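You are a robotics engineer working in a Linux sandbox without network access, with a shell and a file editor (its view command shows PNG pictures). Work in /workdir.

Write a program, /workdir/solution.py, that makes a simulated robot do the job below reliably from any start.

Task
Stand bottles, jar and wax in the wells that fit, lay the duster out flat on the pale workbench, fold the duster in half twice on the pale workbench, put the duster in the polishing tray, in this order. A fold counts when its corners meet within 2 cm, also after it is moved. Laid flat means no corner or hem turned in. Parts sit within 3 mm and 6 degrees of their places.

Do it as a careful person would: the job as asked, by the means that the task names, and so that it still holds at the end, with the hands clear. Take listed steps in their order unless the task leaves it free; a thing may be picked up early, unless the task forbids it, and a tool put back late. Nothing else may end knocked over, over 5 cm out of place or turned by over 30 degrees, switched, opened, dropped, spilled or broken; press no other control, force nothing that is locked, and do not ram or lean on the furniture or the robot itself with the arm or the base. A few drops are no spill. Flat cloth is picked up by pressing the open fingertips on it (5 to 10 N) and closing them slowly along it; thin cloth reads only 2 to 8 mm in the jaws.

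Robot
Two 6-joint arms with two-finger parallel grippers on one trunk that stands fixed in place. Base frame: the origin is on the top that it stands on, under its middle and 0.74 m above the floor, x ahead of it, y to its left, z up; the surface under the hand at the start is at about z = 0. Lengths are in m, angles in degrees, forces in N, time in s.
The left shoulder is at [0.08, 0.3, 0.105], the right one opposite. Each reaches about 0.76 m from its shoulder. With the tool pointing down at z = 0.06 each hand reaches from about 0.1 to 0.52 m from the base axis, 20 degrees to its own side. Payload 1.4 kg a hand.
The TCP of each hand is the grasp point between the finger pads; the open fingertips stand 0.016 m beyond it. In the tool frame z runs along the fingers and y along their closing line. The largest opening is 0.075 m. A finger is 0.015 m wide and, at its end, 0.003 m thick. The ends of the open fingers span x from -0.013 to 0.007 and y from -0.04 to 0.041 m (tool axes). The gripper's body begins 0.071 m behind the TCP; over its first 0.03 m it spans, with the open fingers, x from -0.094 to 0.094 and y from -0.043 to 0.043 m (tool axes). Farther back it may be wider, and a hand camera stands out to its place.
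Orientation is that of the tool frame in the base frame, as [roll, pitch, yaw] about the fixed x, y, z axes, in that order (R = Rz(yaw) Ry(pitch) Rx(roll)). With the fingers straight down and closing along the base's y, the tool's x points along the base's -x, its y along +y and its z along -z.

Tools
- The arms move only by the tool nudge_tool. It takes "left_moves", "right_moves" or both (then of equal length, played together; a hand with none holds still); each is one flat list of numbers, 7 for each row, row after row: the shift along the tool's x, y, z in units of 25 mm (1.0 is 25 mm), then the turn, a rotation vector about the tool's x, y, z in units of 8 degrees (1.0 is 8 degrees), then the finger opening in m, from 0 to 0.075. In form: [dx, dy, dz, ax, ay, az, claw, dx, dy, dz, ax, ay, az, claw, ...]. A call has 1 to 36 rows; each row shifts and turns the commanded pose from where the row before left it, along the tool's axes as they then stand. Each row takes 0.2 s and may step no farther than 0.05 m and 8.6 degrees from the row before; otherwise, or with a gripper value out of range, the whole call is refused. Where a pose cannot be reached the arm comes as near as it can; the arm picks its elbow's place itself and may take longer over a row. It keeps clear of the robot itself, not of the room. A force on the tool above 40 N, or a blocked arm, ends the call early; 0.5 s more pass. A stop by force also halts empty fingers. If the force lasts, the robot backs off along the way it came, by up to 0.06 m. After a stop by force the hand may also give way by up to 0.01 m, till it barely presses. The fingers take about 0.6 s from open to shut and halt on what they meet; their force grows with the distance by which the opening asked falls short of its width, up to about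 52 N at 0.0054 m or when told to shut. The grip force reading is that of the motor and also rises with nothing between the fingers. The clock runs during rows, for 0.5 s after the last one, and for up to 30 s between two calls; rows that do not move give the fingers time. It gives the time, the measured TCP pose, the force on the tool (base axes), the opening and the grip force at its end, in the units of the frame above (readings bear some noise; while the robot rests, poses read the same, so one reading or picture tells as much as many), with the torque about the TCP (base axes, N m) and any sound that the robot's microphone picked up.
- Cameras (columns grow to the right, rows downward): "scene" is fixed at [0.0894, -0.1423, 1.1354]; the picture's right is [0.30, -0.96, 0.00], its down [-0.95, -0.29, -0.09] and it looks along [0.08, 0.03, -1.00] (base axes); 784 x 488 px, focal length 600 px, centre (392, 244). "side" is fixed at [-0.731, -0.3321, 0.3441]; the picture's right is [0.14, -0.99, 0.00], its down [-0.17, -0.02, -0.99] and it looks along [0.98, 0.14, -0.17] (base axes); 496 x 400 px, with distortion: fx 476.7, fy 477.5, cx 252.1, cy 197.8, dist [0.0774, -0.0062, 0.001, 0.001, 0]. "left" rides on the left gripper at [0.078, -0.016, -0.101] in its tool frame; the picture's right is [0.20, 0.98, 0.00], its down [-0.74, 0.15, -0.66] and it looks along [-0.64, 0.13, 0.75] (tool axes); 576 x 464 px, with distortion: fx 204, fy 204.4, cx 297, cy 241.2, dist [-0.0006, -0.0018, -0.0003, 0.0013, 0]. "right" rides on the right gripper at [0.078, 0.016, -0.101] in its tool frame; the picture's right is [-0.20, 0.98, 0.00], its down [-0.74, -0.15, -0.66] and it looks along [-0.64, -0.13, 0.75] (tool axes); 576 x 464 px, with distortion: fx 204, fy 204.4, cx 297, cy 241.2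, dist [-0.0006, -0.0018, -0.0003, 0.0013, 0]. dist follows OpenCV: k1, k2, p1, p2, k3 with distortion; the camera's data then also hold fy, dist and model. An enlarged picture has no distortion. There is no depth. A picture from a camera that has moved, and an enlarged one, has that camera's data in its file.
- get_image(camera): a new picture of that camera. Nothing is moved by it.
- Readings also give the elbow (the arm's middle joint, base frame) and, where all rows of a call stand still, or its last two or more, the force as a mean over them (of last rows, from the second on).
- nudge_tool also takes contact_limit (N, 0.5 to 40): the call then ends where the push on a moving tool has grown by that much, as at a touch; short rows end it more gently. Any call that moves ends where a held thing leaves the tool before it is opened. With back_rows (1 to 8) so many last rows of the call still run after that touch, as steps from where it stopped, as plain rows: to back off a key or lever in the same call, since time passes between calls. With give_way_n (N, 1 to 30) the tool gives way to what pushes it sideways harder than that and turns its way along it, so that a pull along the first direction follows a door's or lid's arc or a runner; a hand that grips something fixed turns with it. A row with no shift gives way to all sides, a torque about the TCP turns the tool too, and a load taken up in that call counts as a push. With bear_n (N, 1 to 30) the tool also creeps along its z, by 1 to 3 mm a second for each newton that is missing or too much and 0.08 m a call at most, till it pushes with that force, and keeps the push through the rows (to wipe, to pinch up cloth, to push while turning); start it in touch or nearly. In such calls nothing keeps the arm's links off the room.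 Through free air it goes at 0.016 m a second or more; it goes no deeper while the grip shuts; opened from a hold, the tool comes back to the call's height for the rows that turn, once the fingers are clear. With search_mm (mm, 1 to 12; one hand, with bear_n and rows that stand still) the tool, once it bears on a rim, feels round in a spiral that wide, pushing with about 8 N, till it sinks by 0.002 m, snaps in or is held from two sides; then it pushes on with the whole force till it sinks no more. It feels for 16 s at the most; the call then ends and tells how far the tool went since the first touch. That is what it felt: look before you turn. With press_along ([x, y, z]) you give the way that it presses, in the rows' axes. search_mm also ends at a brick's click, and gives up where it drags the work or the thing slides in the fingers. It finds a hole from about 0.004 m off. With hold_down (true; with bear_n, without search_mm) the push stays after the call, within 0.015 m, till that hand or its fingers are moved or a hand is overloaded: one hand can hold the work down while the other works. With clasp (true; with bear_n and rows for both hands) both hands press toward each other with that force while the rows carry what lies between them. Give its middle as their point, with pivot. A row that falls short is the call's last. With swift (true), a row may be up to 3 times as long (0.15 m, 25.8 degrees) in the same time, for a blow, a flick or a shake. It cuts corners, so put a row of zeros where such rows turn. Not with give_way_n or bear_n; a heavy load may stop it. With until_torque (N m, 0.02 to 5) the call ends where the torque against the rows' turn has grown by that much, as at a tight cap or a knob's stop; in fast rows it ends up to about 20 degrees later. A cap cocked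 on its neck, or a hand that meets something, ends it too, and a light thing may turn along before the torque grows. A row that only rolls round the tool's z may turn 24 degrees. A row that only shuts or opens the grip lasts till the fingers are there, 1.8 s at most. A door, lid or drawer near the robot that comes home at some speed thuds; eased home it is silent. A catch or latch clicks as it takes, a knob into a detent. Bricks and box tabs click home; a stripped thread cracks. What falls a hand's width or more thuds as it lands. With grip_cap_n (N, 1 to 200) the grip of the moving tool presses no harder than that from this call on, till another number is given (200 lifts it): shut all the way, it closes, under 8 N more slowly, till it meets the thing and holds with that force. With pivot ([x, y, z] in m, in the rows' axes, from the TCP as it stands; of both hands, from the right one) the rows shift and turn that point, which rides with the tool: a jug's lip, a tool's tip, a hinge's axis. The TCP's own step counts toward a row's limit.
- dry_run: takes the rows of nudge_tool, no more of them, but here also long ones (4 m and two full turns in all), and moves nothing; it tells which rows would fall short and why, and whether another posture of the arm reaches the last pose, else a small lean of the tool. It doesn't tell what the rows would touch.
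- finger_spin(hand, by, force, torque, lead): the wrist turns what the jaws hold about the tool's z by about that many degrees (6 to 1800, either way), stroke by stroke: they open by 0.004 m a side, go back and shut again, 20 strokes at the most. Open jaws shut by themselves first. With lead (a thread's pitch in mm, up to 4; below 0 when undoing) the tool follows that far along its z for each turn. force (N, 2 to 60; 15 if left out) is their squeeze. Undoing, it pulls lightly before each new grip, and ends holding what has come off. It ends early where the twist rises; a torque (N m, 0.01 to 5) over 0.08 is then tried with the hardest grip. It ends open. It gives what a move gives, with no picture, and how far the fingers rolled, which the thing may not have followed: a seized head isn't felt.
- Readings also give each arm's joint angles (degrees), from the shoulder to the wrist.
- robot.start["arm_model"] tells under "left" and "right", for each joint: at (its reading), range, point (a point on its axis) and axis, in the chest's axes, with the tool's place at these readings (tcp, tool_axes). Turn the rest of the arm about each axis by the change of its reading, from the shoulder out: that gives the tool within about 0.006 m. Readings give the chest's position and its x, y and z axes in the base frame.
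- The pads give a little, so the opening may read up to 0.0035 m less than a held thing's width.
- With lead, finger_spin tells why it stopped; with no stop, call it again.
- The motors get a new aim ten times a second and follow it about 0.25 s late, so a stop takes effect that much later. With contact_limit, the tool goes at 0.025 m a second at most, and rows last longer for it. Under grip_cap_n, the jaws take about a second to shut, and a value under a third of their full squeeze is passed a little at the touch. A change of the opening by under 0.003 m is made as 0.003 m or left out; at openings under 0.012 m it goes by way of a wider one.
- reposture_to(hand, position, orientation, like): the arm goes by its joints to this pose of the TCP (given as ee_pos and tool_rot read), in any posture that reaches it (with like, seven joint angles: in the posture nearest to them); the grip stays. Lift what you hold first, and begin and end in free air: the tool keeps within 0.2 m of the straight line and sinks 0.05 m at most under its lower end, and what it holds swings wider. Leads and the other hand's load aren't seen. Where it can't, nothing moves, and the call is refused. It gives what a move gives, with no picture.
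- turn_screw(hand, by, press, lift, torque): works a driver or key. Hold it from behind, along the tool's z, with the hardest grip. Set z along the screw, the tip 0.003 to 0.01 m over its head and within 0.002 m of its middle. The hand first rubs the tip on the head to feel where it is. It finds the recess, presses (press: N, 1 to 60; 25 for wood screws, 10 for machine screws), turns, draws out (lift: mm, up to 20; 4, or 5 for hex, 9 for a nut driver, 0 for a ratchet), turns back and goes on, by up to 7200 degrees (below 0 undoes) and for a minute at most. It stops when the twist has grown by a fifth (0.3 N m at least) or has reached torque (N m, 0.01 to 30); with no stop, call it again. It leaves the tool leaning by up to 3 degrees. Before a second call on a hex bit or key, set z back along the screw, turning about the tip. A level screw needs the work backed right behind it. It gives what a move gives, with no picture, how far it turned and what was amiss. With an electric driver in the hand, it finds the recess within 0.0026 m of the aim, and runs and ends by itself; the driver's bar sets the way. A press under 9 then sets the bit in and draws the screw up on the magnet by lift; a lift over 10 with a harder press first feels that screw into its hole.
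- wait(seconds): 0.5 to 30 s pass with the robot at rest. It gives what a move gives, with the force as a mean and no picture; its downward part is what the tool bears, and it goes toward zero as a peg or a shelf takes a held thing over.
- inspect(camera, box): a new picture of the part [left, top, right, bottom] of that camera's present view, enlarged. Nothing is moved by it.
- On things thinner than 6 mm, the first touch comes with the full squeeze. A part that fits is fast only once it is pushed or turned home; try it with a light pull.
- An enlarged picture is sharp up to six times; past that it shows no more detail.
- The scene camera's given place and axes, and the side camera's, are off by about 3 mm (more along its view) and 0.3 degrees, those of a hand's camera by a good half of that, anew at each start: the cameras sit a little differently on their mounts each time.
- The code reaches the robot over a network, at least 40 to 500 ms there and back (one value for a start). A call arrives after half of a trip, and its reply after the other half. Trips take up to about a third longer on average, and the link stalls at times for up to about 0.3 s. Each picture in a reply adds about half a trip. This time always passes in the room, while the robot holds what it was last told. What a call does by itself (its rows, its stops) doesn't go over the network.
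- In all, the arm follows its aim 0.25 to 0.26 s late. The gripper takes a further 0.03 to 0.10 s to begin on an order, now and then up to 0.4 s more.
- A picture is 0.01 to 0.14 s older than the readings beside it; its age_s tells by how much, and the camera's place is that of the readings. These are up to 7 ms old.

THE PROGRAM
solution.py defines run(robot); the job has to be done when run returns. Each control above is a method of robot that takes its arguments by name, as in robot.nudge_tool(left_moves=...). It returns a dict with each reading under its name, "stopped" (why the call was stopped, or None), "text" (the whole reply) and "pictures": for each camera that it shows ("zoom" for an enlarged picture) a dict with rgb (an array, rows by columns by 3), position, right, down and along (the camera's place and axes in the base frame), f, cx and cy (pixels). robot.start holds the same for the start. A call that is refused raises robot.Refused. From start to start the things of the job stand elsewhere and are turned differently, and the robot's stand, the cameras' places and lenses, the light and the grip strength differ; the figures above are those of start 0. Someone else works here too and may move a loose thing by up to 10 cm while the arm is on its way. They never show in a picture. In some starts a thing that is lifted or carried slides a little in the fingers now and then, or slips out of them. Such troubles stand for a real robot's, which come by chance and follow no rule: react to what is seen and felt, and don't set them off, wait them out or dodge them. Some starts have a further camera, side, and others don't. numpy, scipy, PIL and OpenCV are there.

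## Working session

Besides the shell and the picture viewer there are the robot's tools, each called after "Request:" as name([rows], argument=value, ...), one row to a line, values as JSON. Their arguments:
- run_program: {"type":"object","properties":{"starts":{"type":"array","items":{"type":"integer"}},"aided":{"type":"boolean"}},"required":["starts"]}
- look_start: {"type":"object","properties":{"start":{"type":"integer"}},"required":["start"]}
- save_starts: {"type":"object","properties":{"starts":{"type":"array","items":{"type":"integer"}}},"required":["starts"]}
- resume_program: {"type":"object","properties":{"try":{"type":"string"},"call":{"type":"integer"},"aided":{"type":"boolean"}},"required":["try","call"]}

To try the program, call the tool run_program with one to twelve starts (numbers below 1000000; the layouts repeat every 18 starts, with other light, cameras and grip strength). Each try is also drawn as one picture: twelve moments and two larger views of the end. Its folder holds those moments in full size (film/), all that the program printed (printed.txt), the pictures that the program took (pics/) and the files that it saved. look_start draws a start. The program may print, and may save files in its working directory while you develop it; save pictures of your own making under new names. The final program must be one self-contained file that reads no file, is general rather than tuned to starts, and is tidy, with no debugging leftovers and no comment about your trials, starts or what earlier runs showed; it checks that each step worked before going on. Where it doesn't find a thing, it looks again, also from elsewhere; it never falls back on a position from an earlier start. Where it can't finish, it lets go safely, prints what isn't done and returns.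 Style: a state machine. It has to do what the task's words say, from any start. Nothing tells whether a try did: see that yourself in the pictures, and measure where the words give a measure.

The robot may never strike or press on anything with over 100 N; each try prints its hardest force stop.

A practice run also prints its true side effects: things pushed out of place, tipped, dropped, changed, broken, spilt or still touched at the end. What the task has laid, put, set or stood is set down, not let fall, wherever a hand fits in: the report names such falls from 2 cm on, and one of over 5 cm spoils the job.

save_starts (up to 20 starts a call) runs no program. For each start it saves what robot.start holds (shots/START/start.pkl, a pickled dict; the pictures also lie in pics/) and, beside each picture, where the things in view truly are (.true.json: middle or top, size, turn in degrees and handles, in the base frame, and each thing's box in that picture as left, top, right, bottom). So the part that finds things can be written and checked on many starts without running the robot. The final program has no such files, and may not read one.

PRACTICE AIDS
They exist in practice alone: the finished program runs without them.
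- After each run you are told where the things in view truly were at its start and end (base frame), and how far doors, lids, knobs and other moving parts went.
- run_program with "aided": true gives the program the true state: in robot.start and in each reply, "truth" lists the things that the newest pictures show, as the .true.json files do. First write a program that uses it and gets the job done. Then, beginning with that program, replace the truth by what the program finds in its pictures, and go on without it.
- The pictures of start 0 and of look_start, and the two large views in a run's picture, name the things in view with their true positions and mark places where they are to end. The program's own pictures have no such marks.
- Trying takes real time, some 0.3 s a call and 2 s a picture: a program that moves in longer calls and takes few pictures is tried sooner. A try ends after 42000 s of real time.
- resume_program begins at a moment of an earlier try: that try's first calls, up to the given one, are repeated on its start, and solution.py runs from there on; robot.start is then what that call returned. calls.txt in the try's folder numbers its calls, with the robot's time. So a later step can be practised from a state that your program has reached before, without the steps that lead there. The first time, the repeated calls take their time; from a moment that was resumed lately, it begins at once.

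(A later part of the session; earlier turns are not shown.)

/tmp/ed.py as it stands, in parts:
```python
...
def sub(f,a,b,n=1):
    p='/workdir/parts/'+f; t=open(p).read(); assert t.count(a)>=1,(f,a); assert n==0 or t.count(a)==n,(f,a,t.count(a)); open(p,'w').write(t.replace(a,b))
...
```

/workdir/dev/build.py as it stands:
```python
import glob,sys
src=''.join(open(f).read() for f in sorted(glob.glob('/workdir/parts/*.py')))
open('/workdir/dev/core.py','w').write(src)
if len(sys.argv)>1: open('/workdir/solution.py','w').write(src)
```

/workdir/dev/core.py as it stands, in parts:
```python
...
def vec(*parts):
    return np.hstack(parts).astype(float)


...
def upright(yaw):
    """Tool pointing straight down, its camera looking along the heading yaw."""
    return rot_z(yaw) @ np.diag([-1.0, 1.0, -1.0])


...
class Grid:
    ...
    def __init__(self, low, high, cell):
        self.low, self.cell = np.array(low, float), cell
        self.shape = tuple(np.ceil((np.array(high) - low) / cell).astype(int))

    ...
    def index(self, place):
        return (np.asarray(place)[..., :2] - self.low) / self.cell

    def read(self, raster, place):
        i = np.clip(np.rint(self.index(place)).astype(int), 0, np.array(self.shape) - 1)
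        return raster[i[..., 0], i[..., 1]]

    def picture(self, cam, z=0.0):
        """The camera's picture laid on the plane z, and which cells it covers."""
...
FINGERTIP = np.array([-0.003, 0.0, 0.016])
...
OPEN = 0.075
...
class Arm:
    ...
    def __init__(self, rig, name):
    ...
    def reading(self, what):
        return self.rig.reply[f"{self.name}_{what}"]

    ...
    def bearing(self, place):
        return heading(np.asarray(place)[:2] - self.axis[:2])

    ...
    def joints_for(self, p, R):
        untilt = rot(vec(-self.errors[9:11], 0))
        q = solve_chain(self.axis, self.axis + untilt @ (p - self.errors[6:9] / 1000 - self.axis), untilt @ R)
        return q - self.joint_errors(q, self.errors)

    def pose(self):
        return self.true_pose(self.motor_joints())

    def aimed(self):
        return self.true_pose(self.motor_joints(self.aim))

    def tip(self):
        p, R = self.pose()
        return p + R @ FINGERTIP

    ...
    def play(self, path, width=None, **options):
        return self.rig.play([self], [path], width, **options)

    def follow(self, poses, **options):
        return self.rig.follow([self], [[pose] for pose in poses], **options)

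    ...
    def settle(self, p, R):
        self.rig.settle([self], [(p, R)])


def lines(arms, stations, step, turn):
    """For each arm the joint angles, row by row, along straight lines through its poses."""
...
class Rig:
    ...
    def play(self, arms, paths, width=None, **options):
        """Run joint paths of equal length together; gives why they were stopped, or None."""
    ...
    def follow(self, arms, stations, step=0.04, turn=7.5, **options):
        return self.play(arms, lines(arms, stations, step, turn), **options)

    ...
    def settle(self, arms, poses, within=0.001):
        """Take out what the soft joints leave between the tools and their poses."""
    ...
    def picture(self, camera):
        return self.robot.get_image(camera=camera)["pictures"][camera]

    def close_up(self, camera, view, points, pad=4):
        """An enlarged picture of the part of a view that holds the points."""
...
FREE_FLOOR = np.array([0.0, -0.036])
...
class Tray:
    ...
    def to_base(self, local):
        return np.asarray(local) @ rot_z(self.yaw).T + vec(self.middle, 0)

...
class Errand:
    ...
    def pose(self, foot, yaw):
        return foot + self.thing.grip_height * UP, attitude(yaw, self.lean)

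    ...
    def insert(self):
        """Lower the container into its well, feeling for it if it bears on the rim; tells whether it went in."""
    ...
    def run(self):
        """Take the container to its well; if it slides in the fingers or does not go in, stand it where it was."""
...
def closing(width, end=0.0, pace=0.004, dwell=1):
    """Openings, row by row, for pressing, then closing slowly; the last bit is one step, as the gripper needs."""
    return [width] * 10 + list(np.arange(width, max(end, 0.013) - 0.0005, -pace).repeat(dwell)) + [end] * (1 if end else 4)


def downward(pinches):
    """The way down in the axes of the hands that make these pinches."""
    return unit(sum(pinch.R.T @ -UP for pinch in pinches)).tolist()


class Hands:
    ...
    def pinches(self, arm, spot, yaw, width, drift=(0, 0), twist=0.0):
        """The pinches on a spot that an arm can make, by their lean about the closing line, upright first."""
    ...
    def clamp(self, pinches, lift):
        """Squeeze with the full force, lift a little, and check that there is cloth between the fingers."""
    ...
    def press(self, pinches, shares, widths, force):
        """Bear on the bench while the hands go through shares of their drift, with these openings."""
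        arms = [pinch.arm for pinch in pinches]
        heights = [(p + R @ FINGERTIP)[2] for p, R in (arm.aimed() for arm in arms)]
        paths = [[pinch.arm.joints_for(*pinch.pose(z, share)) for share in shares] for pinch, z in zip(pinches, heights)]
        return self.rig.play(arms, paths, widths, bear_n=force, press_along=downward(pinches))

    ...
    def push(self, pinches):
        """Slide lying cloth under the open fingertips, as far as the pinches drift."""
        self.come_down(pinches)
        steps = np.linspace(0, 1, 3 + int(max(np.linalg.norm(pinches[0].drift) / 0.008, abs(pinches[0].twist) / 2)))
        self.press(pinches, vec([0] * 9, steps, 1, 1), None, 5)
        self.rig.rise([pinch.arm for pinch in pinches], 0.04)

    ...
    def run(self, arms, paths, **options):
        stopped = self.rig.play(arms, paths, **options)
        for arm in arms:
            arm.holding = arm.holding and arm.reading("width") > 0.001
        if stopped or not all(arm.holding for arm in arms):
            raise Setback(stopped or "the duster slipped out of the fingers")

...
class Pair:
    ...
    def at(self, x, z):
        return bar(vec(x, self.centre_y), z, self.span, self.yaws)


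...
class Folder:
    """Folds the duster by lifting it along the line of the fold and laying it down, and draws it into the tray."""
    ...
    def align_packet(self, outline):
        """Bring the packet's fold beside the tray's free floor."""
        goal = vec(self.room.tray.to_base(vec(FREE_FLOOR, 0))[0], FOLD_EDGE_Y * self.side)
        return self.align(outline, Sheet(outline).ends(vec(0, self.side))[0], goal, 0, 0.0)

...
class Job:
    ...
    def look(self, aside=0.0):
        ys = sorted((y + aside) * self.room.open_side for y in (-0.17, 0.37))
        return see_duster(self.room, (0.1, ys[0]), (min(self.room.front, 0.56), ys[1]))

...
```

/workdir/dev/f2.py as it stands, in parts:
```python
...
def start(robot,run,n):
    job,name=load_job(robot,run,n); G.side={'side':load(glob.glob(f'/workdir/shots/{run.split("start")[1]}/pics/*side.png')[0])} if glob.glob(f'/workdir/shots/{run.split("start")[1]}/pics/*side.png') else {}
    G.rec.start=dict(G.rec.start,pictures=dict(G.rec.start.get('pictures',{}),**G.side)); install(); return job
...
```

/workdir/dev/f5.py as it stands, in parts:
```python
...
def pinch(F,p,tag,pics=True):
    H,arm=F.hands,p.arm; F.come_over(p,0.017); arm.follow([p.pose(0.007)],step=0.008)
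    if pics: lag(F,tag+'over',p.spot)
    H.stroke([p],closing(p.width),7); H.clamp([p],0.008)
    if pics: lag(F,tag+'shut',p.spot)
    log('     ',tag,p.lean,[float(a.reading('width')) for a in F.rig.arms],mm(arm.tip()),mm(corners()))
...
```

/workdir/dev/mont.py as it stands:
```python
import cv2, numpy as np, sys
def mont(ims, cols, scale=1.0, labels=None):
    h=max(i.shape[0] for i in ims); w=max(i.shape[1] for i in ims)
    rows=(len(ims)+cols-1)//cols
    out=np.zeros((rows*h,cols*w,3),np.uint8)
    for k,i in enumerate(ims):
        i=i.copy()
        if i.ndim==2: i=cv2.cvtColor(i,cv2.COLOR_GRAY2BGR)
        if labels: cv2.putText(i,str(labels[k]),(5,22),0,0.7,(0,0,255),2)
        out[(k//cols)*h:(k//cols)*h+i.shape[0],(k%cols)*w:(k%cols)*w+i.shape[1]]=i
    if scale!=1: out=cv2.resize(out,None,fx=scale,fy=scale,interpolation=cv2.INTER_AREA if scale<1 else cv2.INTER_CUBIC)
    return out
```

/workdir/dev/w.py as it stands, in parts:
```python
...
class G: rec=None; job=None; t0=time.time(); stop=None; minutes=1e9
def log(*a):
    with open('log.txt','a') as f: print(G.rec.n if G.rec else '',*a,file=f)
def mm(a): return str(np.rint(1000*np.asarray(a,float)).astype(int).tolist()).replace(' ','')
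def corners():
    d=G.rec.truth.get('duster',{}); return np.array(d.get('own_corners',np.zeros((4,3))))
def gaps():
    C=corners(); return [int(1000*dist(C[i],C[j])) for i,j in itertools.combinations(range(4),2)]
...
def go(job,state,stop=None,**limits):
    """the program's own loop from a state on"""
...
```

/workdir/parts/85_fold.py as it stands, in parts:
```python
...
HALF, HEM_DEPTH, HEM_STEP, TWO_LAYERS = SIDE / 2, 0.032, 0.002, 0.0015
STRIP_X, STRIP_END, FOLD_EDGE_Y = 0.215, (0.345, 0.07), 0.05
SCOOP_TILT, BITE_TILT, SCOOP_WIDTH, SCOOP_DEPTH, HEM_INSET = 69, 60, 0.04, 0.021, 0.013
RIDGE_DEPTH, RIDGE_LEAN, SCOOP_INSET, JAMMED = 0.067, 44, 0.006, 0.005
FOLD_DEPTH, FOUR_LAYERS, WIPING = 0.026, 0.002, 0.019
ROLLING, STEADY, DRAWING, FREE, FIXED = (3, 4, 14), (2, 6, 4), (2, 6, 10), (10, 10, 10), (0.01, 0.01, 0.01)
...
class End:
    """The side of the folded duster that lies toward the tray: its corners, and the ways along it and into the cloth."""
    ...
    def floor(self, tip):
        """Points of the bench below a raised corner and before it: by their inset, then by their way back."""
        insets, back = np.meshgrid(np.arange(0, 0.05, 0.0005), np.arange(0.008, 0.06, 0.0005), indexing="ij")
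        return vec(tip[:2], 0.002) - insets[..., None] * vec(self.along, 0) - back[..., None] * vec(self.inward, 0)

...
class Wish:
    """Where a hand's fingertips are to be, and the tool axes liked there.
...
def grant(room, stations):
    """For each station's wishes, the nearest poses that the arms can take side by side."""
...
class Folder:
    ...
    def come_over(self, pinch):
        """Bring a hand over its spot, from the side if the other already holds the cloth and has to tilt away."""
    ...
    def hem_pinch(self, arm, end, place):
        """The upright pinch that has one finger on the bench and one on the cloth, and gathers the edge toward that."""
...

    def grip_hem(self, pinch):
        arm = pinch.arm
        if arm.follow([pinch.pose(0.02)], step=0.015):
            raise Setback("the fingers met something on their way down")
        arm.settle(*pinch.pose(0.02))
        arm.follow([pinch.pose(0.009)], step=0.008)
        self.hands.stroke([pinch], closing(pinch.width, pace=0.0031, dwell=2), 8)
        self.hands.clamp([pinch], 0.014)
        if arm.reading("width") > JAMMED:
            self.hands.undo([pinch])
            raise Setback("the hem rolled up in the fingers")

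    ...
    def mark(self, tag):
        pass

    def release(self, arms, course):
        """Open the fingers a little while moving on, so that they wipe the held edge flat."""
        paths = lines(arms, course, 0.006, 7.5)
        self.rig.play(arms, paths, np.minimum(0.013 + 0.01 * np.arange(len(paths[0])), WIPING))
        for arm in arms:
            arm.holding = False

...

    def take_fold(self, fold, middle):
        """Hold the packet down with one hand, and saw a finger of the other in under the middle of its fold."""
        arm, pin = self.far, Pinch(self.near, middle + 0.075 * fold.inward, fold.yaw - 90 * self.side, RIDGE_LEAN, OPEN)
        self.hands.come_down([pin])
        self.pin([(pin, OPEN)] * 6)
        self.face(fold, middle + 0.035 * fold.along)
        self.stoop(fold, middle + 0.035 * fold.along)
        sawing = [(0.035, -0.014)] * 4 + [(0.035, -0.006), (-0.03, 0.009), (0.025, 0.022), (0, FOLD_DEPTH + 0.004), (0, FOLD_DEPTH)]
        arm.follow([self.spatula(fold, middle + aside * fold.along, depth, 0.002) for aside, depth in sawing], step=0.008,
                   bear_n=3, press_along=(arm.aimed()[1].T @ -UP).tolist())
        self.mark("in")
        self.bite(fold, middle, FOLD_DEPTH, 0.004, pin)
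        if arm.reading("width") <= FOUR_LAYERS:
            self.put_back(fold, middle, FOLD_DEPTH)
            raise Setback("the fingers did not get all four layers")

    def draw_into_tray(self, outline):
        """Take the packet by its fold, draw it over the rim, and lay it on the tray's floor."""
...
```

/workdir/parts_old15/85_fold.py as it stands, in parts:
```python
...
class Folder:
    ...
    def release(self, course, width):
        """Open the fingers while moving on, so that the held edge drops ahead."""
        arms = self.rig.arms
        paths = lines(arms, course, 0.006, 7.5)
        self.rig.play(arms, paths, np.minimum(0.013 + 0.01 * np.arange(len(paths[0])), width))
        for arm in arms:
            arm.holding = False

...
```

```bash
cd /workdir && cat dev/w.py dev/f2.py && cat solution.py && sed -n '/def draw_into_tray/,$p' parts_old14/85_fold.py
```

```text
"""dev wrapper round the real program: logs, overlays, checkpoints"""
from h import *
import core
from core import *
import traceback
class G: rec=None; job=None; t0=time.time(); stop=None; minutes=1e9
def log(*a):
    with open('log.txt','a') as f: print(G.rec.n if G.rec else '',*a,file=f)
def mm(a): return str(np.rint(1000*np.asarray(a,float)).astype(int).tolist()).replace(' ','')
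def corners():
    d=G.rec.truth.get('duster',{}); return np.array(d.get('own_corners',np.zeros((4,3))))
def gaps():
    C=corners(); return [int(1000*dist(C[i],C[j])) for i,j in itertools.combinations(range(4),2)]
class QuietRec(Rec):
    def __getattr__(s,name):
        if name.startswith('__'): raise AttributeError(name)
        def call(**k):
            rep=getattr(s.r,name)(**k); s.n+=1; s.note(rep); s.last=rep
            if s.save and name in('get_image','inspect'):
                c=list(rep['pictures'].values())[0]; f=f"v{s.n:04d}_{k['camera']}{'z' if name=='inspect' else ''}"
                cv2.imwrite(f+'.png',c['rgb'][...,::-1])
                json.dump({**{a:(b.tolist() if hasattr(b,'tolist') else b) for a,b in c.items() if a!='rgb'},'truth':rep.get('truth'),'r':s.readings},open(f+'.json','w'))
            if name in('nudge_tool','wait'):
                odd=[l for l in rep['text'].split('\n') if l.strip() and not l.startswith(('clock','left_','right_','chest','left joints','right joints','stops so far'))]
                odd=[l for l in odd if 'hardest press' not in l]
                if odd: log('   !',' | '.join(odd)[:260])
                s.readings={a:b for a,b in rep.items() if a.startswith(('left','right'))}
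            return rep
        return call
def wrap_fn(owner,name,after=None,before=None):
    f=getattr(owner,name)
    def g(*a,**k):
        if before: before(*a,**k)
        r=f(*a,**k)
        if after: after(r,*a,**k)
        return r
    g.__name__=name; setattr(owner,name,g)
def overlay(o,*a,**k):
    d=G.rec.truth.get('duster',{}); g=o.grid; im=o.rgb[::-1,::-1,::-1].copy()
    def uv(q): i=g.index(q); return (int(g.shape[1]-1-i[1]),int(g.shape[0]-1-i[0]))
    for k,q in enumerate(d.get('own_corners',[])): cv2.circle(im,uv(q),3,(255,0,0),1); cv2.putText(im,str(k),uv(q),0,0.5,(255,0,0),1)
    for t in o.tips(): cv2.line(im,uv(t.place),uv(t.place+0.02*toward(t.inward)),(0,0,255),1)
    try: s=Sheet(o); fit=f'{mm(s.lengths)} stray {1000*s.stray:.0f} {mm(s.corner_gaps)} whole {int(s.whole)}'
    except Exception as e: fit=repr(e)
    G.last=(f'o{G.rec.n:04d}.png',im,uv); cv2.imwrite(G.last[0],im)
    log('see',mm(corners()),d.get('lies_open'),'top',d.get('top_z'),'share %.2f'%o.share,fit,gaps())
def note_take(H,P,*a,**k):
    C=corners(); log('take',[(p.arm.name[0],mm(p.spot),int(p.yaw),p.lean,'c%d:%d'%(np.linalg.norm(C[:,:2]-p.spot,axis=1).argmin(),1000*np.linalg.norm(C[:,:2]-p.spot,axis=1).min())) for p in P])
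    if hasattr(G,'last'):
        f,im,uv=G.last
        for p in P:
            a,b=(uv(p.spot+k*p.width/2*toward(p.yaw+90)) for k in(1,-1)); cv2.line(im,a,b,(0,150,0) if p.arm.side>0 else (150,0,150),2)
        cv2.imwrite(f,im)
def install():
    wrap_fn(core,'see_duster',overlay)
    wrap_fn(Hands,'take',lambda r,H,P,*a,**k:log('  widths',[p.arm.reading('width') for p in P]),note_take)
    wrap_fn(Spreader,'lay_outward',before=lambda s,p:log('  outward span %.3f turn %d'%(p.span,p.turn)))
    wrap_fn(Spreader,'lay_inward',before=lambda s,p,*g:log('  inward',*g,'span %.3f turn %d'%(p.span,p.turn)))
    wrap_fn(Errand,'run',before=lambda e:log('errand',e.thing.name,e.arm.name,e.lean,np.round(e.yaws),len(e.stops)))
    wrap_fn(Errand,'insert',lambda r,e:log('  insert',r,mm(e.arm.pose()[0]-e.pose(e.room.tray.well(e.thing),0)[0]),e.arm.reading('width')))
    wrap_fn(Container,'fit_top',lambda r,t,cam,l,top:log('  top',mm(r[0]-top[:2]),'%.2f'%r[1]) if cam['position'][2]<0.5 else 0)
    wrap_fn(core,'find_containers',lambda r,room:log('wells',[mm((t.foot-room.tray.well(t))[:2]) for t in room.tray.containers],mm(room.tray.middle),'%.0f'%room.tray.yaw))
    wrap_fn(core,'slide_tray',lambda r,room,g,*a:log('slid',mm(room.tray.middle),'%.0f'%room.tray.yaw,'front %.3f'%room.front))
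    def peek(tag):
        def f(r,F,*a,**k):
            rig=F.rig; at=np.mean([a.tip() for a in rig.arms if a.tip()[2]<0.25 and (a.holding or a is F.far)] or [F.far.tip()],0)
            pts=np.array([vec(at[:2]+[a*.13,b*.13],z) for a in(-1,1) for b in(-1,1) for z in(0,at[2]+0.03)])
            if 'side' in G.rec.start['pictures']: rig.close_up('side',G.rec.start['pictures']['side'],pts)
            else: rig.close_up('scene',rig.scene,pts)
            log(' ',tag,[a.reading('width') for a in rig.arms],[mm(a.tip()) for a in rig.arms],mm(corners()),gaps())
        return f
    wrap_fn(Folder,'grip_hem',peek('hem'))
    def mark(F,tag):
        if tag in('before','in','traced','shut'):
            F.far.hold(); G.rec.inspect(camera=F.far.name,box=[180,110,420,290]); C=corners(); k=np.argsort(np.linalg.norm(C-F.far.tip(),axis=1))[:2]
            log('   ',tag,[float(a.reading('width')) for a in F.rig.arms],mm(F.far.tip()),mm(C),'tool',mm((C[k]-F.far.tip())@F.far.pose()[1]),'d',mm(dist(*C[k])),max(gaps()))
            if tag in('before','shut') and 'side' in G.rec.start['pictures']: F.rig.close_up('side',G.rec.start['pictures']['side'],np.array([vec(F.far.tip()[:2]+[a*.06,F.side*b],z) for a in(-1,1) for b in(-.03,.15) for z in(0,.06)]))
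        else: peek(tag)(0,F)
    Folder.mark=mark
    wrap_fn(End,'tunnel',lambda r,e,cam:log('  tunnel',mm(r[0]),'corner',mm(r[1]),'h',mm(r[2]),'outer',mm(e.outer),mm(corners())))
    wrap_fn(Folder,'lying_corner',lambda r,F,e,*a:log('  lying',r[2] is not None,mm(r[0]),'%.1f'%r[1],'expected',mm(e),mm(corners())))
    wrap_fn(Folder,'release',peek('released'),lambda F,*a:peek('laid')(0,F))
    wrap_fn(Hands,'push',before=lambda H,P:log('push',[(mm(p.spot),mm(p.drift[:2]),p.yaw,p.lean) for p in P]))
    wrap_fn(Spreader,'wipe',before=lambda s,p:log('wipe',p.arm.name[0],mm(p.spot),mm(p.end),int(p.yaw),p.lean))
    wrap_fn(Hands,'undo',before=lambda H,P:log('  undo',[float(p.arm.reading('width')) for p in P]))
    wrap_fn(Hands,'clamp',before=lambda H,P,l:log('  stroked',[float(p.arm.reading('width')) for p in P],[mm(p.arm.tip()) for p in P]))
    wrap_fn(Spreader,'toss',before=lambda *a:log('toss'))
    for name in STATES:
        def make(name,f=getattr(Job,name)):
            def g(job):
                G.job=job; rec=job.rig.robot; job.rig.robot=None
                pickle.dump((job,name,rec.n,rec.truth),open(f'ck{rec.n:04d}.pkl','wb')); job.rig.robot=rec
                log('==',name,'t=%.0f wall %.0f cpu %.0f'%(rec.clock,time.time()-G.t0,time.process_time()))
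                if name==G.stop or time.time()-G.t0>60*G.minutes and name in('spread_duster','park_tray','fetch_duster','stand_containers'): return 'done'
                try: return f(job)
                except Exception as e:
                    log('  XX',repr(e),'<',' < '.join(fr.name for fr in traceback.extract_tb(e.__traceback__)[::-1] if fr.name!='g')); raise
            g.__name__=name; return g
        setattr(Job,name,make(name))
def fresh(robot,stop=None,minutes=1e9,**limits):
    G.minutes=minutes
    for k,v in limits.items(): STATES[k]=(v,STATES[k][1])
    G.rec=QuietRec(robot); G.stop=stop; install(); core.run(G.rec); log('end')
def load_job(robot,run,n):
    job,name,n,tr=pickle.load(open(f'/workdir/runs/{run}/ck{n:04d}.pkl','rb')); G.rec=job.rig.robot=QuietRec(robot,n); G.rec.truth=tr; G.job=job
    return job,name
def go(job,state,stop=None,**limits):
    """the program's own loop from a state on"""
    G.stop=stop; entered=dict.fromkeys(STATES,0)
    while state!='done':
        entered[state]+=1
        if entered[state]>limits.get(state,STATES[state][0]): log('limit',state); break
        try: state=getattr(job,state)()
        except (Setback,G.rec.r.Refused) as t: job.let_go()
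    log('end')
from w import *
def peek(F,tag,at,size=0.2,top=0.06):
    rig=F.rig; pts=np.array([vec(at[:2]+np.array([a*.11,b*size]),z) for a in(-1,1) for b in(-1,1) for z in(0,top)])
    if 'side' in G.side: rig.close_up('side',G.side['side'],pts)
    else: rig.close_up('scene',rig.scene,pts)
    log(' ',tag,[float(a.reading('width')) for a in rig.arms],[mm(a.tip()) for a in rig.arms],mm(corners()),gaps())
GIVE=(3,10,4)
def ridge(F,outline,gather=0.07,bias=0.0,force=7,end=0.09):
    sheet=Sheet(outline); right,left=sheet.ends(vec(0,1)); along=unit(left-right); middle=sheet.middle+bias*toward(heading(along)-90)
    P=F.hands.together(*(F.hands.pinches(arm,middle+arm.side*(end+gather/2)*along,heading(along)-90,OPEN,-arm.side*gather/2*along) for arm in F.rig.arms))
    log('ridge',[(mm(p.spot),p.lean) for p in P])
    F.hands.come_down(P)
    steps=np.linspace(0,1,9); F.hands.press(P,vec([0]*9,steps,1,1),None,force)
    peek(F,'pushed',middle)
    F.rig.rise(F.rig.arms,0.07); peek(F,'left',middle)
def wishes(F,spots,z,w,yaw=0): return [Wish(arm,vec(spots[arm is F.near],z),upright(yaw),w,GIVE) for arm in F.rig.arms]
def straddle(F,outline,z=0.02,bias=0.0):
    sheet=Sheet(outline); closed,loose=sheet.ends(vec(1,0)); across=unit(loose-closed); off=vec(0,bias*F.side); arms=F.rig.arms
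    spots=[closed+0.022*across+off,loose-0.019*across+off]
    course=grant(F.room,[wishes(F,spots,h,OPEN,heading(across)) for h in(z,0.045,0.07,0.09)])[::-1]
    log('straddle',mm(spots))
    for arm,pose in zip(arms,course[0]): F.room.travel(arm,arm.joints_for(*pose),OPEN)
    F.rig.follow(arms,course[1:3],step=0.015); F.rig.settle(arms,course[2])
    F.rig.follow(arms,course[3:],step=0.01); F.rig.settle(arms,course[3]); peek(F,'down',sheet.middle)
    F.rig.hold(arms,vec(np.arange(0.069,0.0125,-0.007),0,0,0),12); F.rig.hold(arms,rows=2,grip_cap_n=40); F.rig.hold(arms,grip_cap_n=200); peek(F,'shut',sheet.middle)
    for a in arms: a.holding=True
    return spots
def abreast(F,x,span,stations):
    return grant(F.room,[wishes(F,[vec(x+k*span/2,F.side*y) for k in(-1,1)],z,w) for y,z,w in stations])
def lay(F,spots,L=0.15):
    (x,y),span=np.mean(spots,0)*[1,F.side],dist(*spots)+0.003; arms=F.rig.arms
    lift=[(y,z,0) for z in(0.04,0.08,0.13,L+0.025)]
    lay=[(y,z,0) for y,z in((0.1,L+0.025),(0.18,L+0.022),(0.265,L+0.018),(0.26,L+0.003),(0.17,L-0.022),(0.11,0.09),(0.06,0.045),(0.025,0.015))]
    leave=[(0.01,0.02,0.03),(-0.02,0.022,0.03),(-0.045,0.028,0.03),(-0.05,0.07,0.03)]
    course=abreast(F,x,span,lift+lay+leave)
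    F.hands.run(arms,lines(arms,course[:4]+course[3:4]*3,0.02,7.5)); peek(F,'hang',vec(x,y*F.side),0.12,0.2)
    F.hands.run(arms,lines(arms,course[4:7]+course[6:7]*3,0.025,7.5)); peek(F,'out',vec(x,0.25*F.side),0.12,0.2)
    F.hands.run(arms,lines(arms,course[7:9],0.015,7.5)); peek(F,'touch',vec(x,0.2*F.side),0.12,0.16)
    F.hands.run(arms,lines(arms,course[9:-4],0.02,7.5))
    F.release(course[-4:],0.03)
def start(robot,run,n):
    job,name=load_job(robot,run,n); G.side={'side':load(glob.glob(f'/workdir/shots/{run.split("start")[1]}/pics/*side.png')[0])} if glob.glob(f'/workdir/shots/{run.split("start")[1]}/pics/*side.png') else {}
    G.rec.start=dict(G.rec.start,pictures=dict(G.rec.start.get('pictures',{}),**G.side)); install(); return job
def lag(F,tag,at,pic=True):
    rig=F.rig; pts=np.array([vec(at[:2]+np.array([a*.03,b*.05]),z) for a in(-1,1) for b in(-1,1) for z in(0,0.045)])
    rig.close_up('side',G.side['side'],pts); C=corners(); o=np.argsort(C[:,1]); lo,hi=sorted(o[:2]),sorted(o[2:])
    log('   ',tag,'w',float(F.near.reading('width')),'z',mm(F.near.tip()[2]),'len',mm([C[0,1]-C[1,1],C[3,1]-C[2,1]]),'d',mm((C[0]-C[3])[:2]),mm((C[1]-C[2])[:2]))
def trial(F,spot,yaw,ends,force,z,pace=0.005):
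    H,arm=F.hands,F.near; log('trial',mm(spot),ends,force,z); p=F.upright_pinch(arm,spot,yaw,OPEN)
    if arm.tip()[2]>0.1: F.come_over(p,0.014)
    else: arm.hold(OPEN,2); arm.follow([p.pose(0.014)]); arm.settle(*p.pose(0.014))
    arm.follow([p.pose(0.006)],step=0.008); lag(F,'before',spot)
    for end in ends:
        arm.hold(OPEN,3); H.stroke([p],closing(OPEN,end,pace),force); arm.follow([p.pose(z)]*2,step=0.008); lag(F,'stroke',spot)
    ws=vec(np.arange(end-0.008,0.013,-0.008),0,0,0); arm.hold(ws,len(ws)); arm.hold(rows=2,grip_cap_n=40); arm.hold(grip_cap_n=200); lag(F,'shut',spot)
    arm.follow([p.pose(0.06)],step=0.015); lag(F,'up',vec(spot,0)); arm.follow([p.pose(0.012)],step=0.015)
    for k,w in enumerate((0.025,0.025,0.03)):
        arm.follow([p.pose(0.014)]); arm.hold(w,2); arm.follow([p.pose(0.005)],step=0.008); H.stroke([p],[w]*7+list(np.arange(w,OPEN,0.007))+[OPEN]*2,6)
    arm.follow([p.pose(0.03)],step=0.015); lag(F,'undone',spot)
def come_over(F,pinch,height,hold_z=0.03):
    arm,other,pose=pinch.arm,F.rig.other(pinch.arm),pinch.pose(height)
    ws=[Wish(arm,vec(pinch.spot,0.065),pinch.R,pinch.width,(10,10,10))]
    if other.holding:
        place=vec(other.tip()[:2],hold_z)
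        aside=grant(F.room,[[Wish(other,place,upright(other.attitude[0]),give=(3,10,3)),Wish(arm,vec(pinch.spot,0.008),pose[1],pinch.width,FIXED)]])[0][0]
        log('   aside',ang(aside[1])); other.follow([aside],step=0.015); other.settle(*aside); ws.append(Wish(other,place,aside[1],give=FIXED))
    F.room.travel(arm,arm.joints_for(*grant(F.room,[ws])[0][0]),pinch.width)
    arm.follow([pose],step=0.015); arm.settle(*pose)
def ang(Rm):
    yaw=heading(Rm[:,1])-90; roll=np.degrees(np.arcsin(Rm[2,1])); z=rot_z(-yaw)@Rm[:,2]
    return 'yaw%4d roll%4d lean%4d'%(yaw,roll,np.degrees(np.arctan2(z[0],-z[2])))
def ruck2(F,p,ends,z):
    H,arm=F.hands,p.arm; come_over(F,p,0.016); arm.follow([p.pose(0.006)],step=0.008); lag(F,'before',p.spot)
    for k,end in enumerate(ends):
        if k: arm.follow([p.pose(0.018)]*2,step=0.008); arm.hold(OPEN,3); arm.follow([p.pose(0.007)],step=0.008)
        H.stroke([p],closing(OPEN,end,0.005),8); lag(F,'stroke',p.spot)
    arm.follow([p.pose(z+0.005)]*2,step=0.008); lag(F,'raised',p.spot)
    arm.hold(0.0,3); H.clamp([p],0.0); lag(F,'shut',p.spot); log('   w',[float(a.reading('width')) for a in F.rig.arms])
def take2(F,o,ends_e,ends_c,z=0.018,bias=0.0,lean_c=0):
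    closed,loose=Sheet(o).ends(vec(1,0)); v=unit(loose-closed); off=vec(0,bias*F.side)
    spots=[closed+0.022*v+off,loose-0.018*v+off]
    ruck2(F,F.upright_pinch(F.near,spots[1],heading(v),OPEN),ends_e,z)
    ruck2(F,Pinch(F.far,spots[0],heading(v),lean_c,OPEN),ends_c,z)
    return spots
def strokes(F,p,ends):
    H,arm=F.hands,p.arm; arm.follow([p.pose(0.006)],step=0.008)
    for k,end in enumerate(ends):
        if k: arm.follow([p.pose(0.018)]*2,step=0.008); arm.hold(OPEN,3); arm.follow([p.pose(0.007)],step=0.008)
        H.stroke([p],closing(OPEN,end,0.005),8); lag(F,'stroke',p.spot); log('     tip',mm(arm.tip()),mm(corners()[:,:2]))
def shut(F,p,z,lean):
    arm=p.arm; q=Pinch(arm,p.spot,p.yaw,lean,OPEN)
    arm.follow([p.pose(z+0.005),q.pose(z+0.002)],step=0.008); arm.settle(*q.pose(z))
    for k in range(4):
        arm.hold(vec(0.013,0,0,0),4); F.hands.clamp([q],0.0); lag(F,'shut',p.spot); log('     w',[float(a.reading('width')) for a in F.rig.arms],mm(arm.tip()),mm(corners()[:,:2]))
        if arm.reading('width')<0.005: break
        arm.hold(0.025,2); arm.follow([(q.pose(z)[0]+[0,0.005*(-1)**k,0],q.pose(z)[1])])
def take3(F,o,ends_e,ends_c,z=0.018,bias=0.0,lean_e=-42,lean_c=10,lean_c2=30):
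    closed,loose=Sheet(o).ends(vec(1,0)); v=unit(loose-closed); off=vec(0,bias*F.side)
    spots=[closed+0.022*v+off,loose-0.018*v+off]
    p=F.upright_pinch(F.near,spots[1],heading(v),OPEN); F.come_over(p,0.016); strokes(F,p,ends_e); shut(F,p,z,lean_e)
    p=Pinch(F.far,spots[0],heading(v),lean_c,OPEN); arm=F.far
    log('   gaps',[mm(F.room.clearance(arm,arm.joints_for(*p.pose(h)),OPEN,touching=True)) for h in(0,0.03,0.065)],mm(F.room.clearance(F.near,F.near.motor_joints(),0,touching=True,others=False)))
    ws=[Wish(arm,vec(p.spot,0.065),p.R,OPEN,(10,10,10)),Wish(F.near,F.near.tip(),F.near.pose()[1],give=FIXED)]
    F.room.travel(arm,arm.joints_for(*grant(F.room,[ws])[0][0]),OPEN); arm.follow([p.pose(0.016)],step=0.015); arm.settle(*p.pose(0.016))
    strokes(F,p,ends_c); shut(F,p,z,lean_c2)
    return spots
def shut(F,p,z):
    arm=p.arm; arm.follow([p.pose(z+0.005)]*2,step=0.008)
    for k in range(4):
        ws=vec(np.arange(arm.width-0.004,0.0125,-0.004),0,0,0); arm.hold(ws,len(ws)); F.hands.clamp([p],0.0); lag(F,'shut',p.spot); log('     w',[float(a.reading('width')) for a in F.rig.arms],mm(arm.tip()),mm(corners()[:,:2]))
        if arm.reading('width')<0.005: break
        arm.hold(0.025,2); arm.follow([(p.pose(z+0.005)[0]+[0,0.005*(-1)**k,0],p.pose(z)[1])])
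def take3(F,o,ends_e,ends_c,z=0.018,bias=0.0,lean_c=20):
    closed,loose=Sheet(o).ends(vec(1,0)); v=unit(loose-closed); off=vec(0,bias*F.side)
    spots=[closed+0.022*v+off,loose-0.018*v+off]
    p=F.upright_pinch(F.near,spots[1],heading(v),OPEN); F.come_over(p,0.016); strokes(F,p,ends_e); shut(F,p,z)
    p=Pinch(F.far,spots[0],heading(v),lean_c,OPEN); arm=F.far
    aside=grant(F.room,[[Wish(F.near,vec(spots[1],0.025),upright(heading(v)),give=(3,10,3)),Wish(arm,vec(p.spot,0.012),p.R,OPEN,FIXED)]])[0][0]
    log('   aside',ang(aside[1])); F.near.follow([aside],step=0.015); F.near.settle(*aside)
    held=Wish(F.near,vec(spots[1],0.025),aside[1],give=FIXED)
    way=[c[0] for c in grant(F.room,[[Wish(arm,vec(p.spot-[0,dy*F.side],h),p.R,OPEN,(10,10,10)),held] for dy,h in((0,0.05),(0.03,0.07),(0.08,0.09))])][::-1]
    F.room.travel(arm,arm.joints_for(*way[0]),OPEN); arm.follow(way[1:]+[p.pose(0.018)],step=0.015); arm.settle(*p.pose(0.018)); lag(F,'over',p.spot); peek(F,'over',p.spot+[0.07,0])
    strokes(F,p,ends_c); shut(F,p,z)
    return spots
import sys; sys.path.insert(0,'/workdir/dev')
from w import *
import f2
def run(robot):
    job=f2.start(robot,'117_start9',400); job.folder.__init__(job.hands); F=job.folder
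    for k in range(2):
        o=job.look()
        if F.align_packet(o): o=job.look()
        fold=End(o,F.side); middle=o.edge_from((fold.inner+fold.outer)/2,fold.inward)
        try: F.take_fold(fold,middle); F.put_back(fold,middle,FOLD_DEPTH)
        except Setback as e: log('XX',e); job.let_go()
    go(job,'stow_duster',stow_duster=3,return_tray=1,park_tray=0,spread_duster=0)
    def draw_into_tray(self, outline):
        """Take the packet by its fold, draw it over the rim, and lay it on the tray's floor."""
        fold = End(outline, self.side)
        pinches = [self.hem_pinch(self.near, fold, fold.outer - 0.021 * fold.along),
                   self.hem_pinch(self.far, fold, fold.inner + 0.021 * fold.along)]
        (x, y), span = (pinches[0].end + pinches[1].end) / 2 * [1, self.side], dist(pinches[0].end, pinches[1].end) + 0.002
        goal_x, end = self.room.tray.to_base(vec(FREE_FLOOR, 0))[:2] * [1, self.side] - [0, 0.068]
        lift = self.abreast(x, span, [(y + 0.003, 0.03, 0), (y + 0.01, 0.06, 0)])
        draw = [(stop, 0.065, 0) for stop in np.linspace(y - 0.03, end + 0.03, 5)] + [(end + 0.008, 0.04, 0), (end, 0.024, 0)]
        course = self.abreast(goal_x, span, draw + [(end - 0.01, 0.034, 0.026), (end - 0.02, 0.05, 0.026), (end - 0.02, 0.09, 0.026)])
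        for pinch in pinches:
            self.come_over(pinch)
            self.grip_hem(pinch)
        self.hands.run(self.rig.arms, lines(self.rig.arms, lift + course[:-3], 0.015, 7.5))
        self.release(course[-3:], 0.026)
```

```bash
cd /workdir && cp -r parts parts_old17 && cat dev/ed.py && cat > /tmp/e1.py <<'EOF'
from ed import *
s=open('/workdir/parts/85_fold.py').read()
i=s.index('    def take_fold(')
s=s[:i]+'''    def draw_into_tray(self, outline):
        """Take the packet by the middle of its fold, draw it over the rim, and lay it on the tray's floor."""
        arm, side, fold = self.far, self.side, End(outline, self.side)
        hem = self.hem_pinch(arm, fold, (fold.inner + fold.outer) / 2)
        x, y = self.room.tray.to_base(vec(FREE_FLOOR, 0))[:2] * [1, side]
        draw = [(0.16, 0.06, 0), (0.1, 0.07, 0), (0.03, 0.065, 0), (-0.035, 0.05, 0), (-0.058, 0.034, 0), (-0.066, 0.022, 0)]
        leave = [(-0.076, 0.032, 0.026), (-0.084, 0.05, 0.026), (-0.084, 0.09, 0.026)]
        course = grant(self.room, [[Wish(arm, vec(hem.end, 0.035), hem.R, 0, DRAWING)]] + [
            [Wish(arm, vec(x, (y + run) * side, z), upright(0), width, DRAWING)] for run, z, width in draw + leave])
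        self.come_over(hem)
        self.grip_hem(hem, FOUR_JAMMED)
        self.hands.run([arm], lines([arm], course[:-3], 0.015, 7.5))
        self.mark("drawn")
        self.release([arm], course[-3:], 0.026)
'''
open('/workdir/parts/85_fold.py','w').write(s)
sub('85_fold.py','FOLD_DEPTH, FOUR_LAYERS, WIPING = 0.026, 0.002, 0.019','FOUR_JAMMED, WIPING = 0.012, 0.019')
sub('85_fold.py','0.215, (0.345, 0.07), 0.05','0.215, (0.345, 0.07), -0.08')
sub('85_fold.py','def grip_hem(self, pinch):','def grip_hem(self, pinch, jammed=JAMMED):')
sub('85_fold.py','if arm.reading("width") > JAMMED:','if arm.reading("width") > jammed:')
sub('85_fold.py','def release(self, arms, course):','def release(self, arms, course, width=WIPING):')
sub('85_fold.py','np.arange(len(paths[0])), WIPING))','np.arange(len(paths[0])), width))')
EOF
dev/py /tmp/e1.py; python3 dev/build.py; grep -n "" runs/117_start9/log.txt | tail -22 | cut -c1-260
```

```text
import re
def sub(f,a,b,n=1):
    p='/workdir/parts/'+f; t=open(p).read(); assert t.count(a)>=1,(f,a); assert n==0 or t.count(a)==n,(f,a,t.count(a)); open(p,'w').write(t.replace(a,b))
def between(f,a,b,new):
    p='/workdir/parts/'+f; t=open(p).read(); i=t.index(a); j=t.index(b,i+1) if b else len(t); open(p,'w').write(t[:i]+new+t[j:])
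16:392 see [[382,95,1],[372,87,13],[380,99,3],[382,90,2]] 0.26 top 0.019 share 0.25 [176,178,174,173] stray 4 whole 1 [17, 4, 5, 17, 15, 9]
17:392 push [('[290,18]', '[24,80]', 0, 0)]
18:400 == bring_tray t=761 wall 440 cpu 7
19:402 see [[401,170,1],[391,162,13],[399,175,3],[401,165,2]] 0.27 top 0.018 share 0.25 [175,179,175,173] stray 4 whole 1 [17, 5, 5, 18, 15, 10]
20:432 slid [283,-150] 91 front 0.563
21:432 == stow_duster t=805 wall 481 cpu 9
22:434 see [[401,170,1],[391,162,13],[399,175,3],[401,165,2]] 0.27 top 0.018 share 0.25 [175,179,175,173] stray 4 whole 1 [17, 5, 5, 18, 15, 10]
23:439    ! stopped in row 28 (left hand): the held thing left the tool; the commanded pose is now the measured one
24:443   hem [0.0026, 0.024] ['[368,31,10]', '[513,-220,299]'] [[399,182,1],[394,162,12],[397,185,3],[399,176,2]] [23, 4, 6, 24, 17, 9]
25:451    ! stopped in row 22 (right hand): the held thing left the tool; the commanded pose is now the measured one
26:452    ! stopped in row 10 (right hand): the held thing left the tool; the commanded pose is now the measured one
27:456   hem [0.0026, 0.0022] ['[363,33,20]', '[237,45,6]'] [[404,174,1],[397,155,12],[401,177,3],[403,168,2]] [23, 4, 6, 24, 17, 9]
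28:458   laid [0.0026, 0.0022] ['[380,-215,25]', '[254,-216,20]'] [[413,-69,7],[395,-88,17],[404,-67,9],[412,-73,8]] [28, 9, 4, 24, 24, 10]
29:460   released [0.0262, 0.0262] ['[383,-237,86]', '[252,-236,84]'] [[414,-69,7],[395,-87,17],[405,-66,9],[412,-73,8]] [28, 9, 4, 24, 23, 9]
30:460 == return_tray t=863 wall 732 cpu 15
31:463 wells ['[1,0]', '[0,0]', '[-1,0]', '[1,0]'] [283,-150] 91
32:464 see [[414,-69,7],[395,-87,17],[405,-66,9],[412,-73,8]] 0.25 top 0.032 share 0.24 [181,168,171,178] stray 8 whole 1 [28, 9, 4, 24, 23, 9]
33:476 slid [245,-6] 27 front 0.563
34:476 == return_tray t=891 wall 811 cpu 17
35:477 wells ['[0,0]', '[0,1]', '[0,1]', '[0,-1]'] [245,-7] 27
36:479 see [[376,-91,7],[353,-83,17],[375,-82,10],[372,-92,8]] 0.26 top 0.031 share 0.24 [169,171,179,180] stray 8 whole 1 [26, 9, 4, 23, 22, 10]
37:479 end
```

```bash
cd /workdir && cat > dev/g2.py <<'EOF'
from w import *
import f2
def snap(F,tag,at):
    pts=np.array([vec(at[:2]+np.array([a*.02,b]),z) for a in(-1,1) for b in(-.035,.06) for z in(0,0.045)])
    F.rig.close_up('side',G.side['side'],pts); C=corners()
    log('   ',tag,float(F.far.reading('width')),mm(F.far.tip()),mm(C),'top-bot',mm((C[1]-C[0])[:2]),gaps())
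def staged(F,pinch,jammed=0.012,parts=((0.041,0.029),(0.029,0.02),(0.02,0.013))):
    arm=pinch.arm
    arm.follow([pinch.pose(0.02)], step=0.015); arm.settle(*pinch.pose(0.02)); arm.follow([pinch.pose(0.009)], step=0.008)
    ws=np.array(closing(pinch.width, pace=0.0031, dwell=2)); snap(F,'before',pinch.spot)
    for a,b in((0,16),(16,22),(22,len(ws)-4),(len(ws)-4,len(ws))):
        w=ws[a:b]; F.hands.press([pinch],1-w/pinch.width,w,8) if 0 else hold(F,pinch,w); snap(F,'w%d'%(1000*w[-1]),pinch.spot)
    F.hands.clamp([pinch],0.014); snap(F,'clamped',pinch.spot)
def hold(F,pinch,w):
    arm=pinch.arm; p,R=arm.aimed(); z=(p+R@FINGERTIP)[2]
    arm.play([arm.joints_for(*pinch.pose(z,1-x/pinch.width)) for x in w],w,bear_n=8,press_along=downward([pinch]),hold_down=True)
EOF
cat > solution.py <<'EOF'
import sys; sys.path.insert(0,'/workdir/dev')
from w import *
import f2,g2
def run(robot):
    job=f2.start(robot,'117_start9',400); job.folder.__init__(job.hands); F=job.folder
    Folder.grip_hem=g2.staged
    F.draw_into_tray(job.look())
    go(job,'return_tray',stow_duster=0,return_tray=0,park_tray=0,spread_duster=0); job.rig.picture('scene'); log(mm(corners()),gaps())
EOF
```

```text
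(no output)
```

Request:
resume_program(try="117_start9", call=400, aided=true)

```text
start 9: the program ran to its end; ended at 796 s after 26 calls; force stops 0; side effects: none; picture: runs/125_start9/film.png
truly, at the start (base frame, m): polishing tray middle [0.243, -0.012, 0.014], turned 29.0 degrees; shellac bottle middle [0.284, 0.028, 0.054], turned 29.0 degrees; oil bottle middle [0.244, -0.119, 0.046], turned 29.0 degrees; pumice jar middle [0.323, -0.065, 0.034], turned 29.0 degrees; wax stick middle [0.201, -0.029, 0.044], turned 29.0 degrees; duster middle [0.294, 0.571, 0.017], its own corners [[0.241, 0.458, 0.001], [0.215, 0.587, 0.001], [0.411, 0.645, 0.001], [0.406, 0.59, 0.001]], 27% lying open; pale workbench top [0.16, 0.345, 0.0], turned -90.0 degrees; polishing tray top [0.26, -0.043, 0.006], turned 29.0 degrees
truly, at the end (base frame, m): polishing tray middle [0.279, -0.295, 0.014], turned 90.0 degrees; shellac bottle middle [0.162, -0.38, 0.054], turned 61.0 degrees; oil bottle middle [0.162, -0.325, 0.046], turned 78.0 degrees; pumice jar middle [0.162, -0.265, 0.034], turned 86.0 degrees; wax stick middle [0.162, -0.205, 0.044], turned 97.0 degrees; duster middle [0.326, -0.288, 0.01], its own corners [[0.414, -0.203, 0.007], [0.404, -0.223, 0.017], [0.412, -0.202, 0.01], [0.413, -0.208, 0.008]], 25% lying open; pale workbench top [0.16, 0.345, 0.0], turned -90.0 degrees; polishing tray top [0.315, -0.295, 0.006], turned 90.0 degrees
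```

```bash
cd /workdir && cut -c1-220 runs/125_start9/log.txt; ls runs/125_start9/ | head -40; cat dev/om.py
```

```text
402 see [[401,170,1],[391,162,13],[399,175,3],[401,165,2]] 0.27 top 0.018 share 0.25 [175,179,175,173] stray 4 [3,4,4,1] whole 1 [17, 5, 5, 18, 15, 10]
409     before 0.0406 [299,17,10] [[401,170,1],[391,162,13],[399,175,3],[401,165,2]] top-bot [-10,-8] [17, 5, 5, 18, 15, 10]
411     w34 0.0346 [298,19,-2] [[401,169,1],[391,161,13],[398,173,3],[400,164,2]] top-bot [-10,-8] [17, 5, 5, 17, 14, 9]
413     w25 0.025 [298,22,-2] [[400,168,1],[390,159,13],[397,172,3],[400,162,2]] top-bot [-10,-9] [18, 5, 6, 17, 15, 10]
414    ! stopped in row 4 (right hand): the held thing left the tool; the commanded pose is now the measured one
415     w13 0.0179 [296,21,0] [[400,168,1],[390,156,13],[397,172,3],[400,162,2]] top-bot [-10,-12] [19, 5, 6, 20, 16, 10]
417     w0 0.0026 [295,33,1] [[401,170,1],[390,156,12],[399,174,3],[401,165,2]] top-bot [-11,-14] [20, 4, 5, 22, 17, 9]
417   stroked [0.0026] ['[295,33,1]']
420     clamped 0.0022 [302,38,8] [[401,178,1],[391,163,12],[399,182,3],[401,173,2]] top-bot [-10,-15] [21, 4, 5, 22, 17, 9]
422   drawn [0.0749, 0.0022] ['[386,355,345]', '[320,-358,17]'] [[414,-203,7],[403,-223,17],[412,-203,10],[413,-208,8]] [24, 3, 5, 23, 20, 5]
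423   laid [0.0749, 0.0022] ['[386,355,345]', '[320,-358,17]'] [[414,-203,7],[403,-223,17],[412,-203,10],[413,-208,8]] [24, 3, 5, 23, 20, 5]
425   released [0.0749, 0.0259] ['[386,355,345]', '[321,-375,84]'] [[414,-203,7],[404,-223,17],[412,-202,10],[413,-208,8]] [24, 3, 5, 23, 19, 6]
425 limit return_tray
425 end
426 [[414,-203,7],[404,-223,17],[412,-202,10],[413,-208,8]] [24, 3, 5, 23, 19, 6]
calls.txt
film
film.png
log.txt
o0402.png
pics
printed.txt
solution.py
v0402_scenez.json
v0402_scenez.png
v0409_sidez.json
v0409_sidez.png
v0411_sidez.json
v0411_sidez.png
v0413_sidez.json
v0413_sidez.png
v0415_sidez.json
v0415_sidez.png
v0417_sidez.json
v0417_sidez.png
v0420_sidez.json
v0420_sidez.png
v0422_sidez.json
v0422_sidez.png
v0423_sidez.json
v0423_sidez.png
v0425_sidez.json
v0425_sidez.png
v0426_scene.json
v0426_scene.png
"""montage of named pictures: run s:pattern ..."""
import sys,glob,os; sys.path.insert(0,'/workdir/dev')
from mont import *
run,cols,h=sys.argv[1],int(sys.argv[2]),int(sys.argv[3]); fs=[];labs=[]
for a in sys.argv[4:]:
    s,ps=a.split(':')
    for p in ps.split(','):
        if '-' in p:
            k=p[0]; lo,hi=map(int,p[1:].split('-')); got=[f for f in sorted(glob.glob(f'/workdir/runs/{run}_start{s}/{k}*.png')) if lo<=int(os.path.basename(f)[1:5])<=hi]
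        else: got=sorted(glob.glob(f'/workdir/runs/{run}_start{s}/{p[0]}{int(p[1:]):04d}*.png'))
        fs+=got; labs+=[s+':'+os.path.basename(f)[:-4] for f in got]
ims=[cv2.imread(f) for f in fs]; ims=[cv2.resize(i,(int(i.shape[1]*h/i.shape[0]),h),interpolation=cv2.INTER_AREA) for i in ims]
cv2.imwrite('/workdir/view/m.png',mont(ims,cols,1,labs)); print(len(fs))
```

```bash
cd /workdir && python3 dev/om.py 125 3 260 9:v409-425
```

```text
9
```

View /workdir/view/m.png

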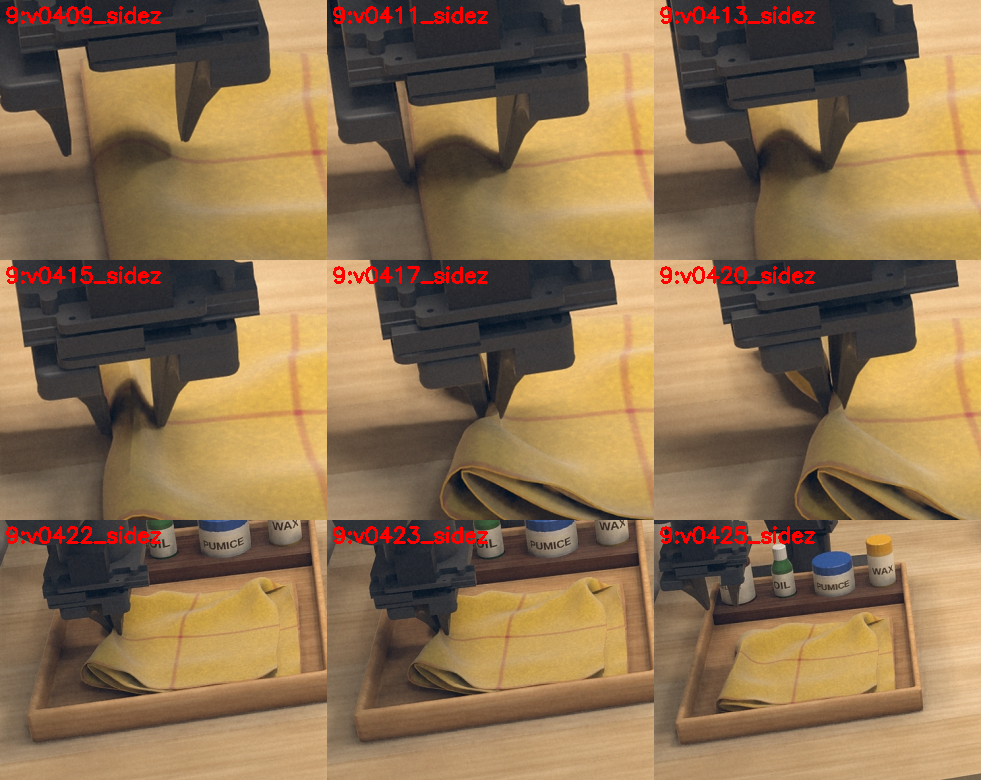

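```bash
cd /workdir && cat >> dev/g2.py <<'EOF'
def twist(F,o,goal,turn,force=5):
    arm=F.near; way=goal-o.middle
    p=next(F.hands.pinches(arm,o.middle,arm.bearing(o.middle+way/2)-turn/2,OPEN,way,turn)); F.hands.push([p])
EOF
cat > solution.py <<'EOF'
import sys; sys.path.insert(0,'/workdir/dev')
from w import *
import f2,g2
def run(robot):
    job=f2.start(robot,'117_start9',400); job.folder.__init__(job.hands); F=job.folder
    Folder.grip_hem=g2.staged
    g2.twist(F,job.look(),vec(0.315,0.03),195)
    o=job.look()
    if F.align_packet(o): o=job.look()
    F.draw_into_tray(o)
    job.rig.picture('scene'); log(mm(corners()),gaps())
EOF
```

```text
(no output)
```

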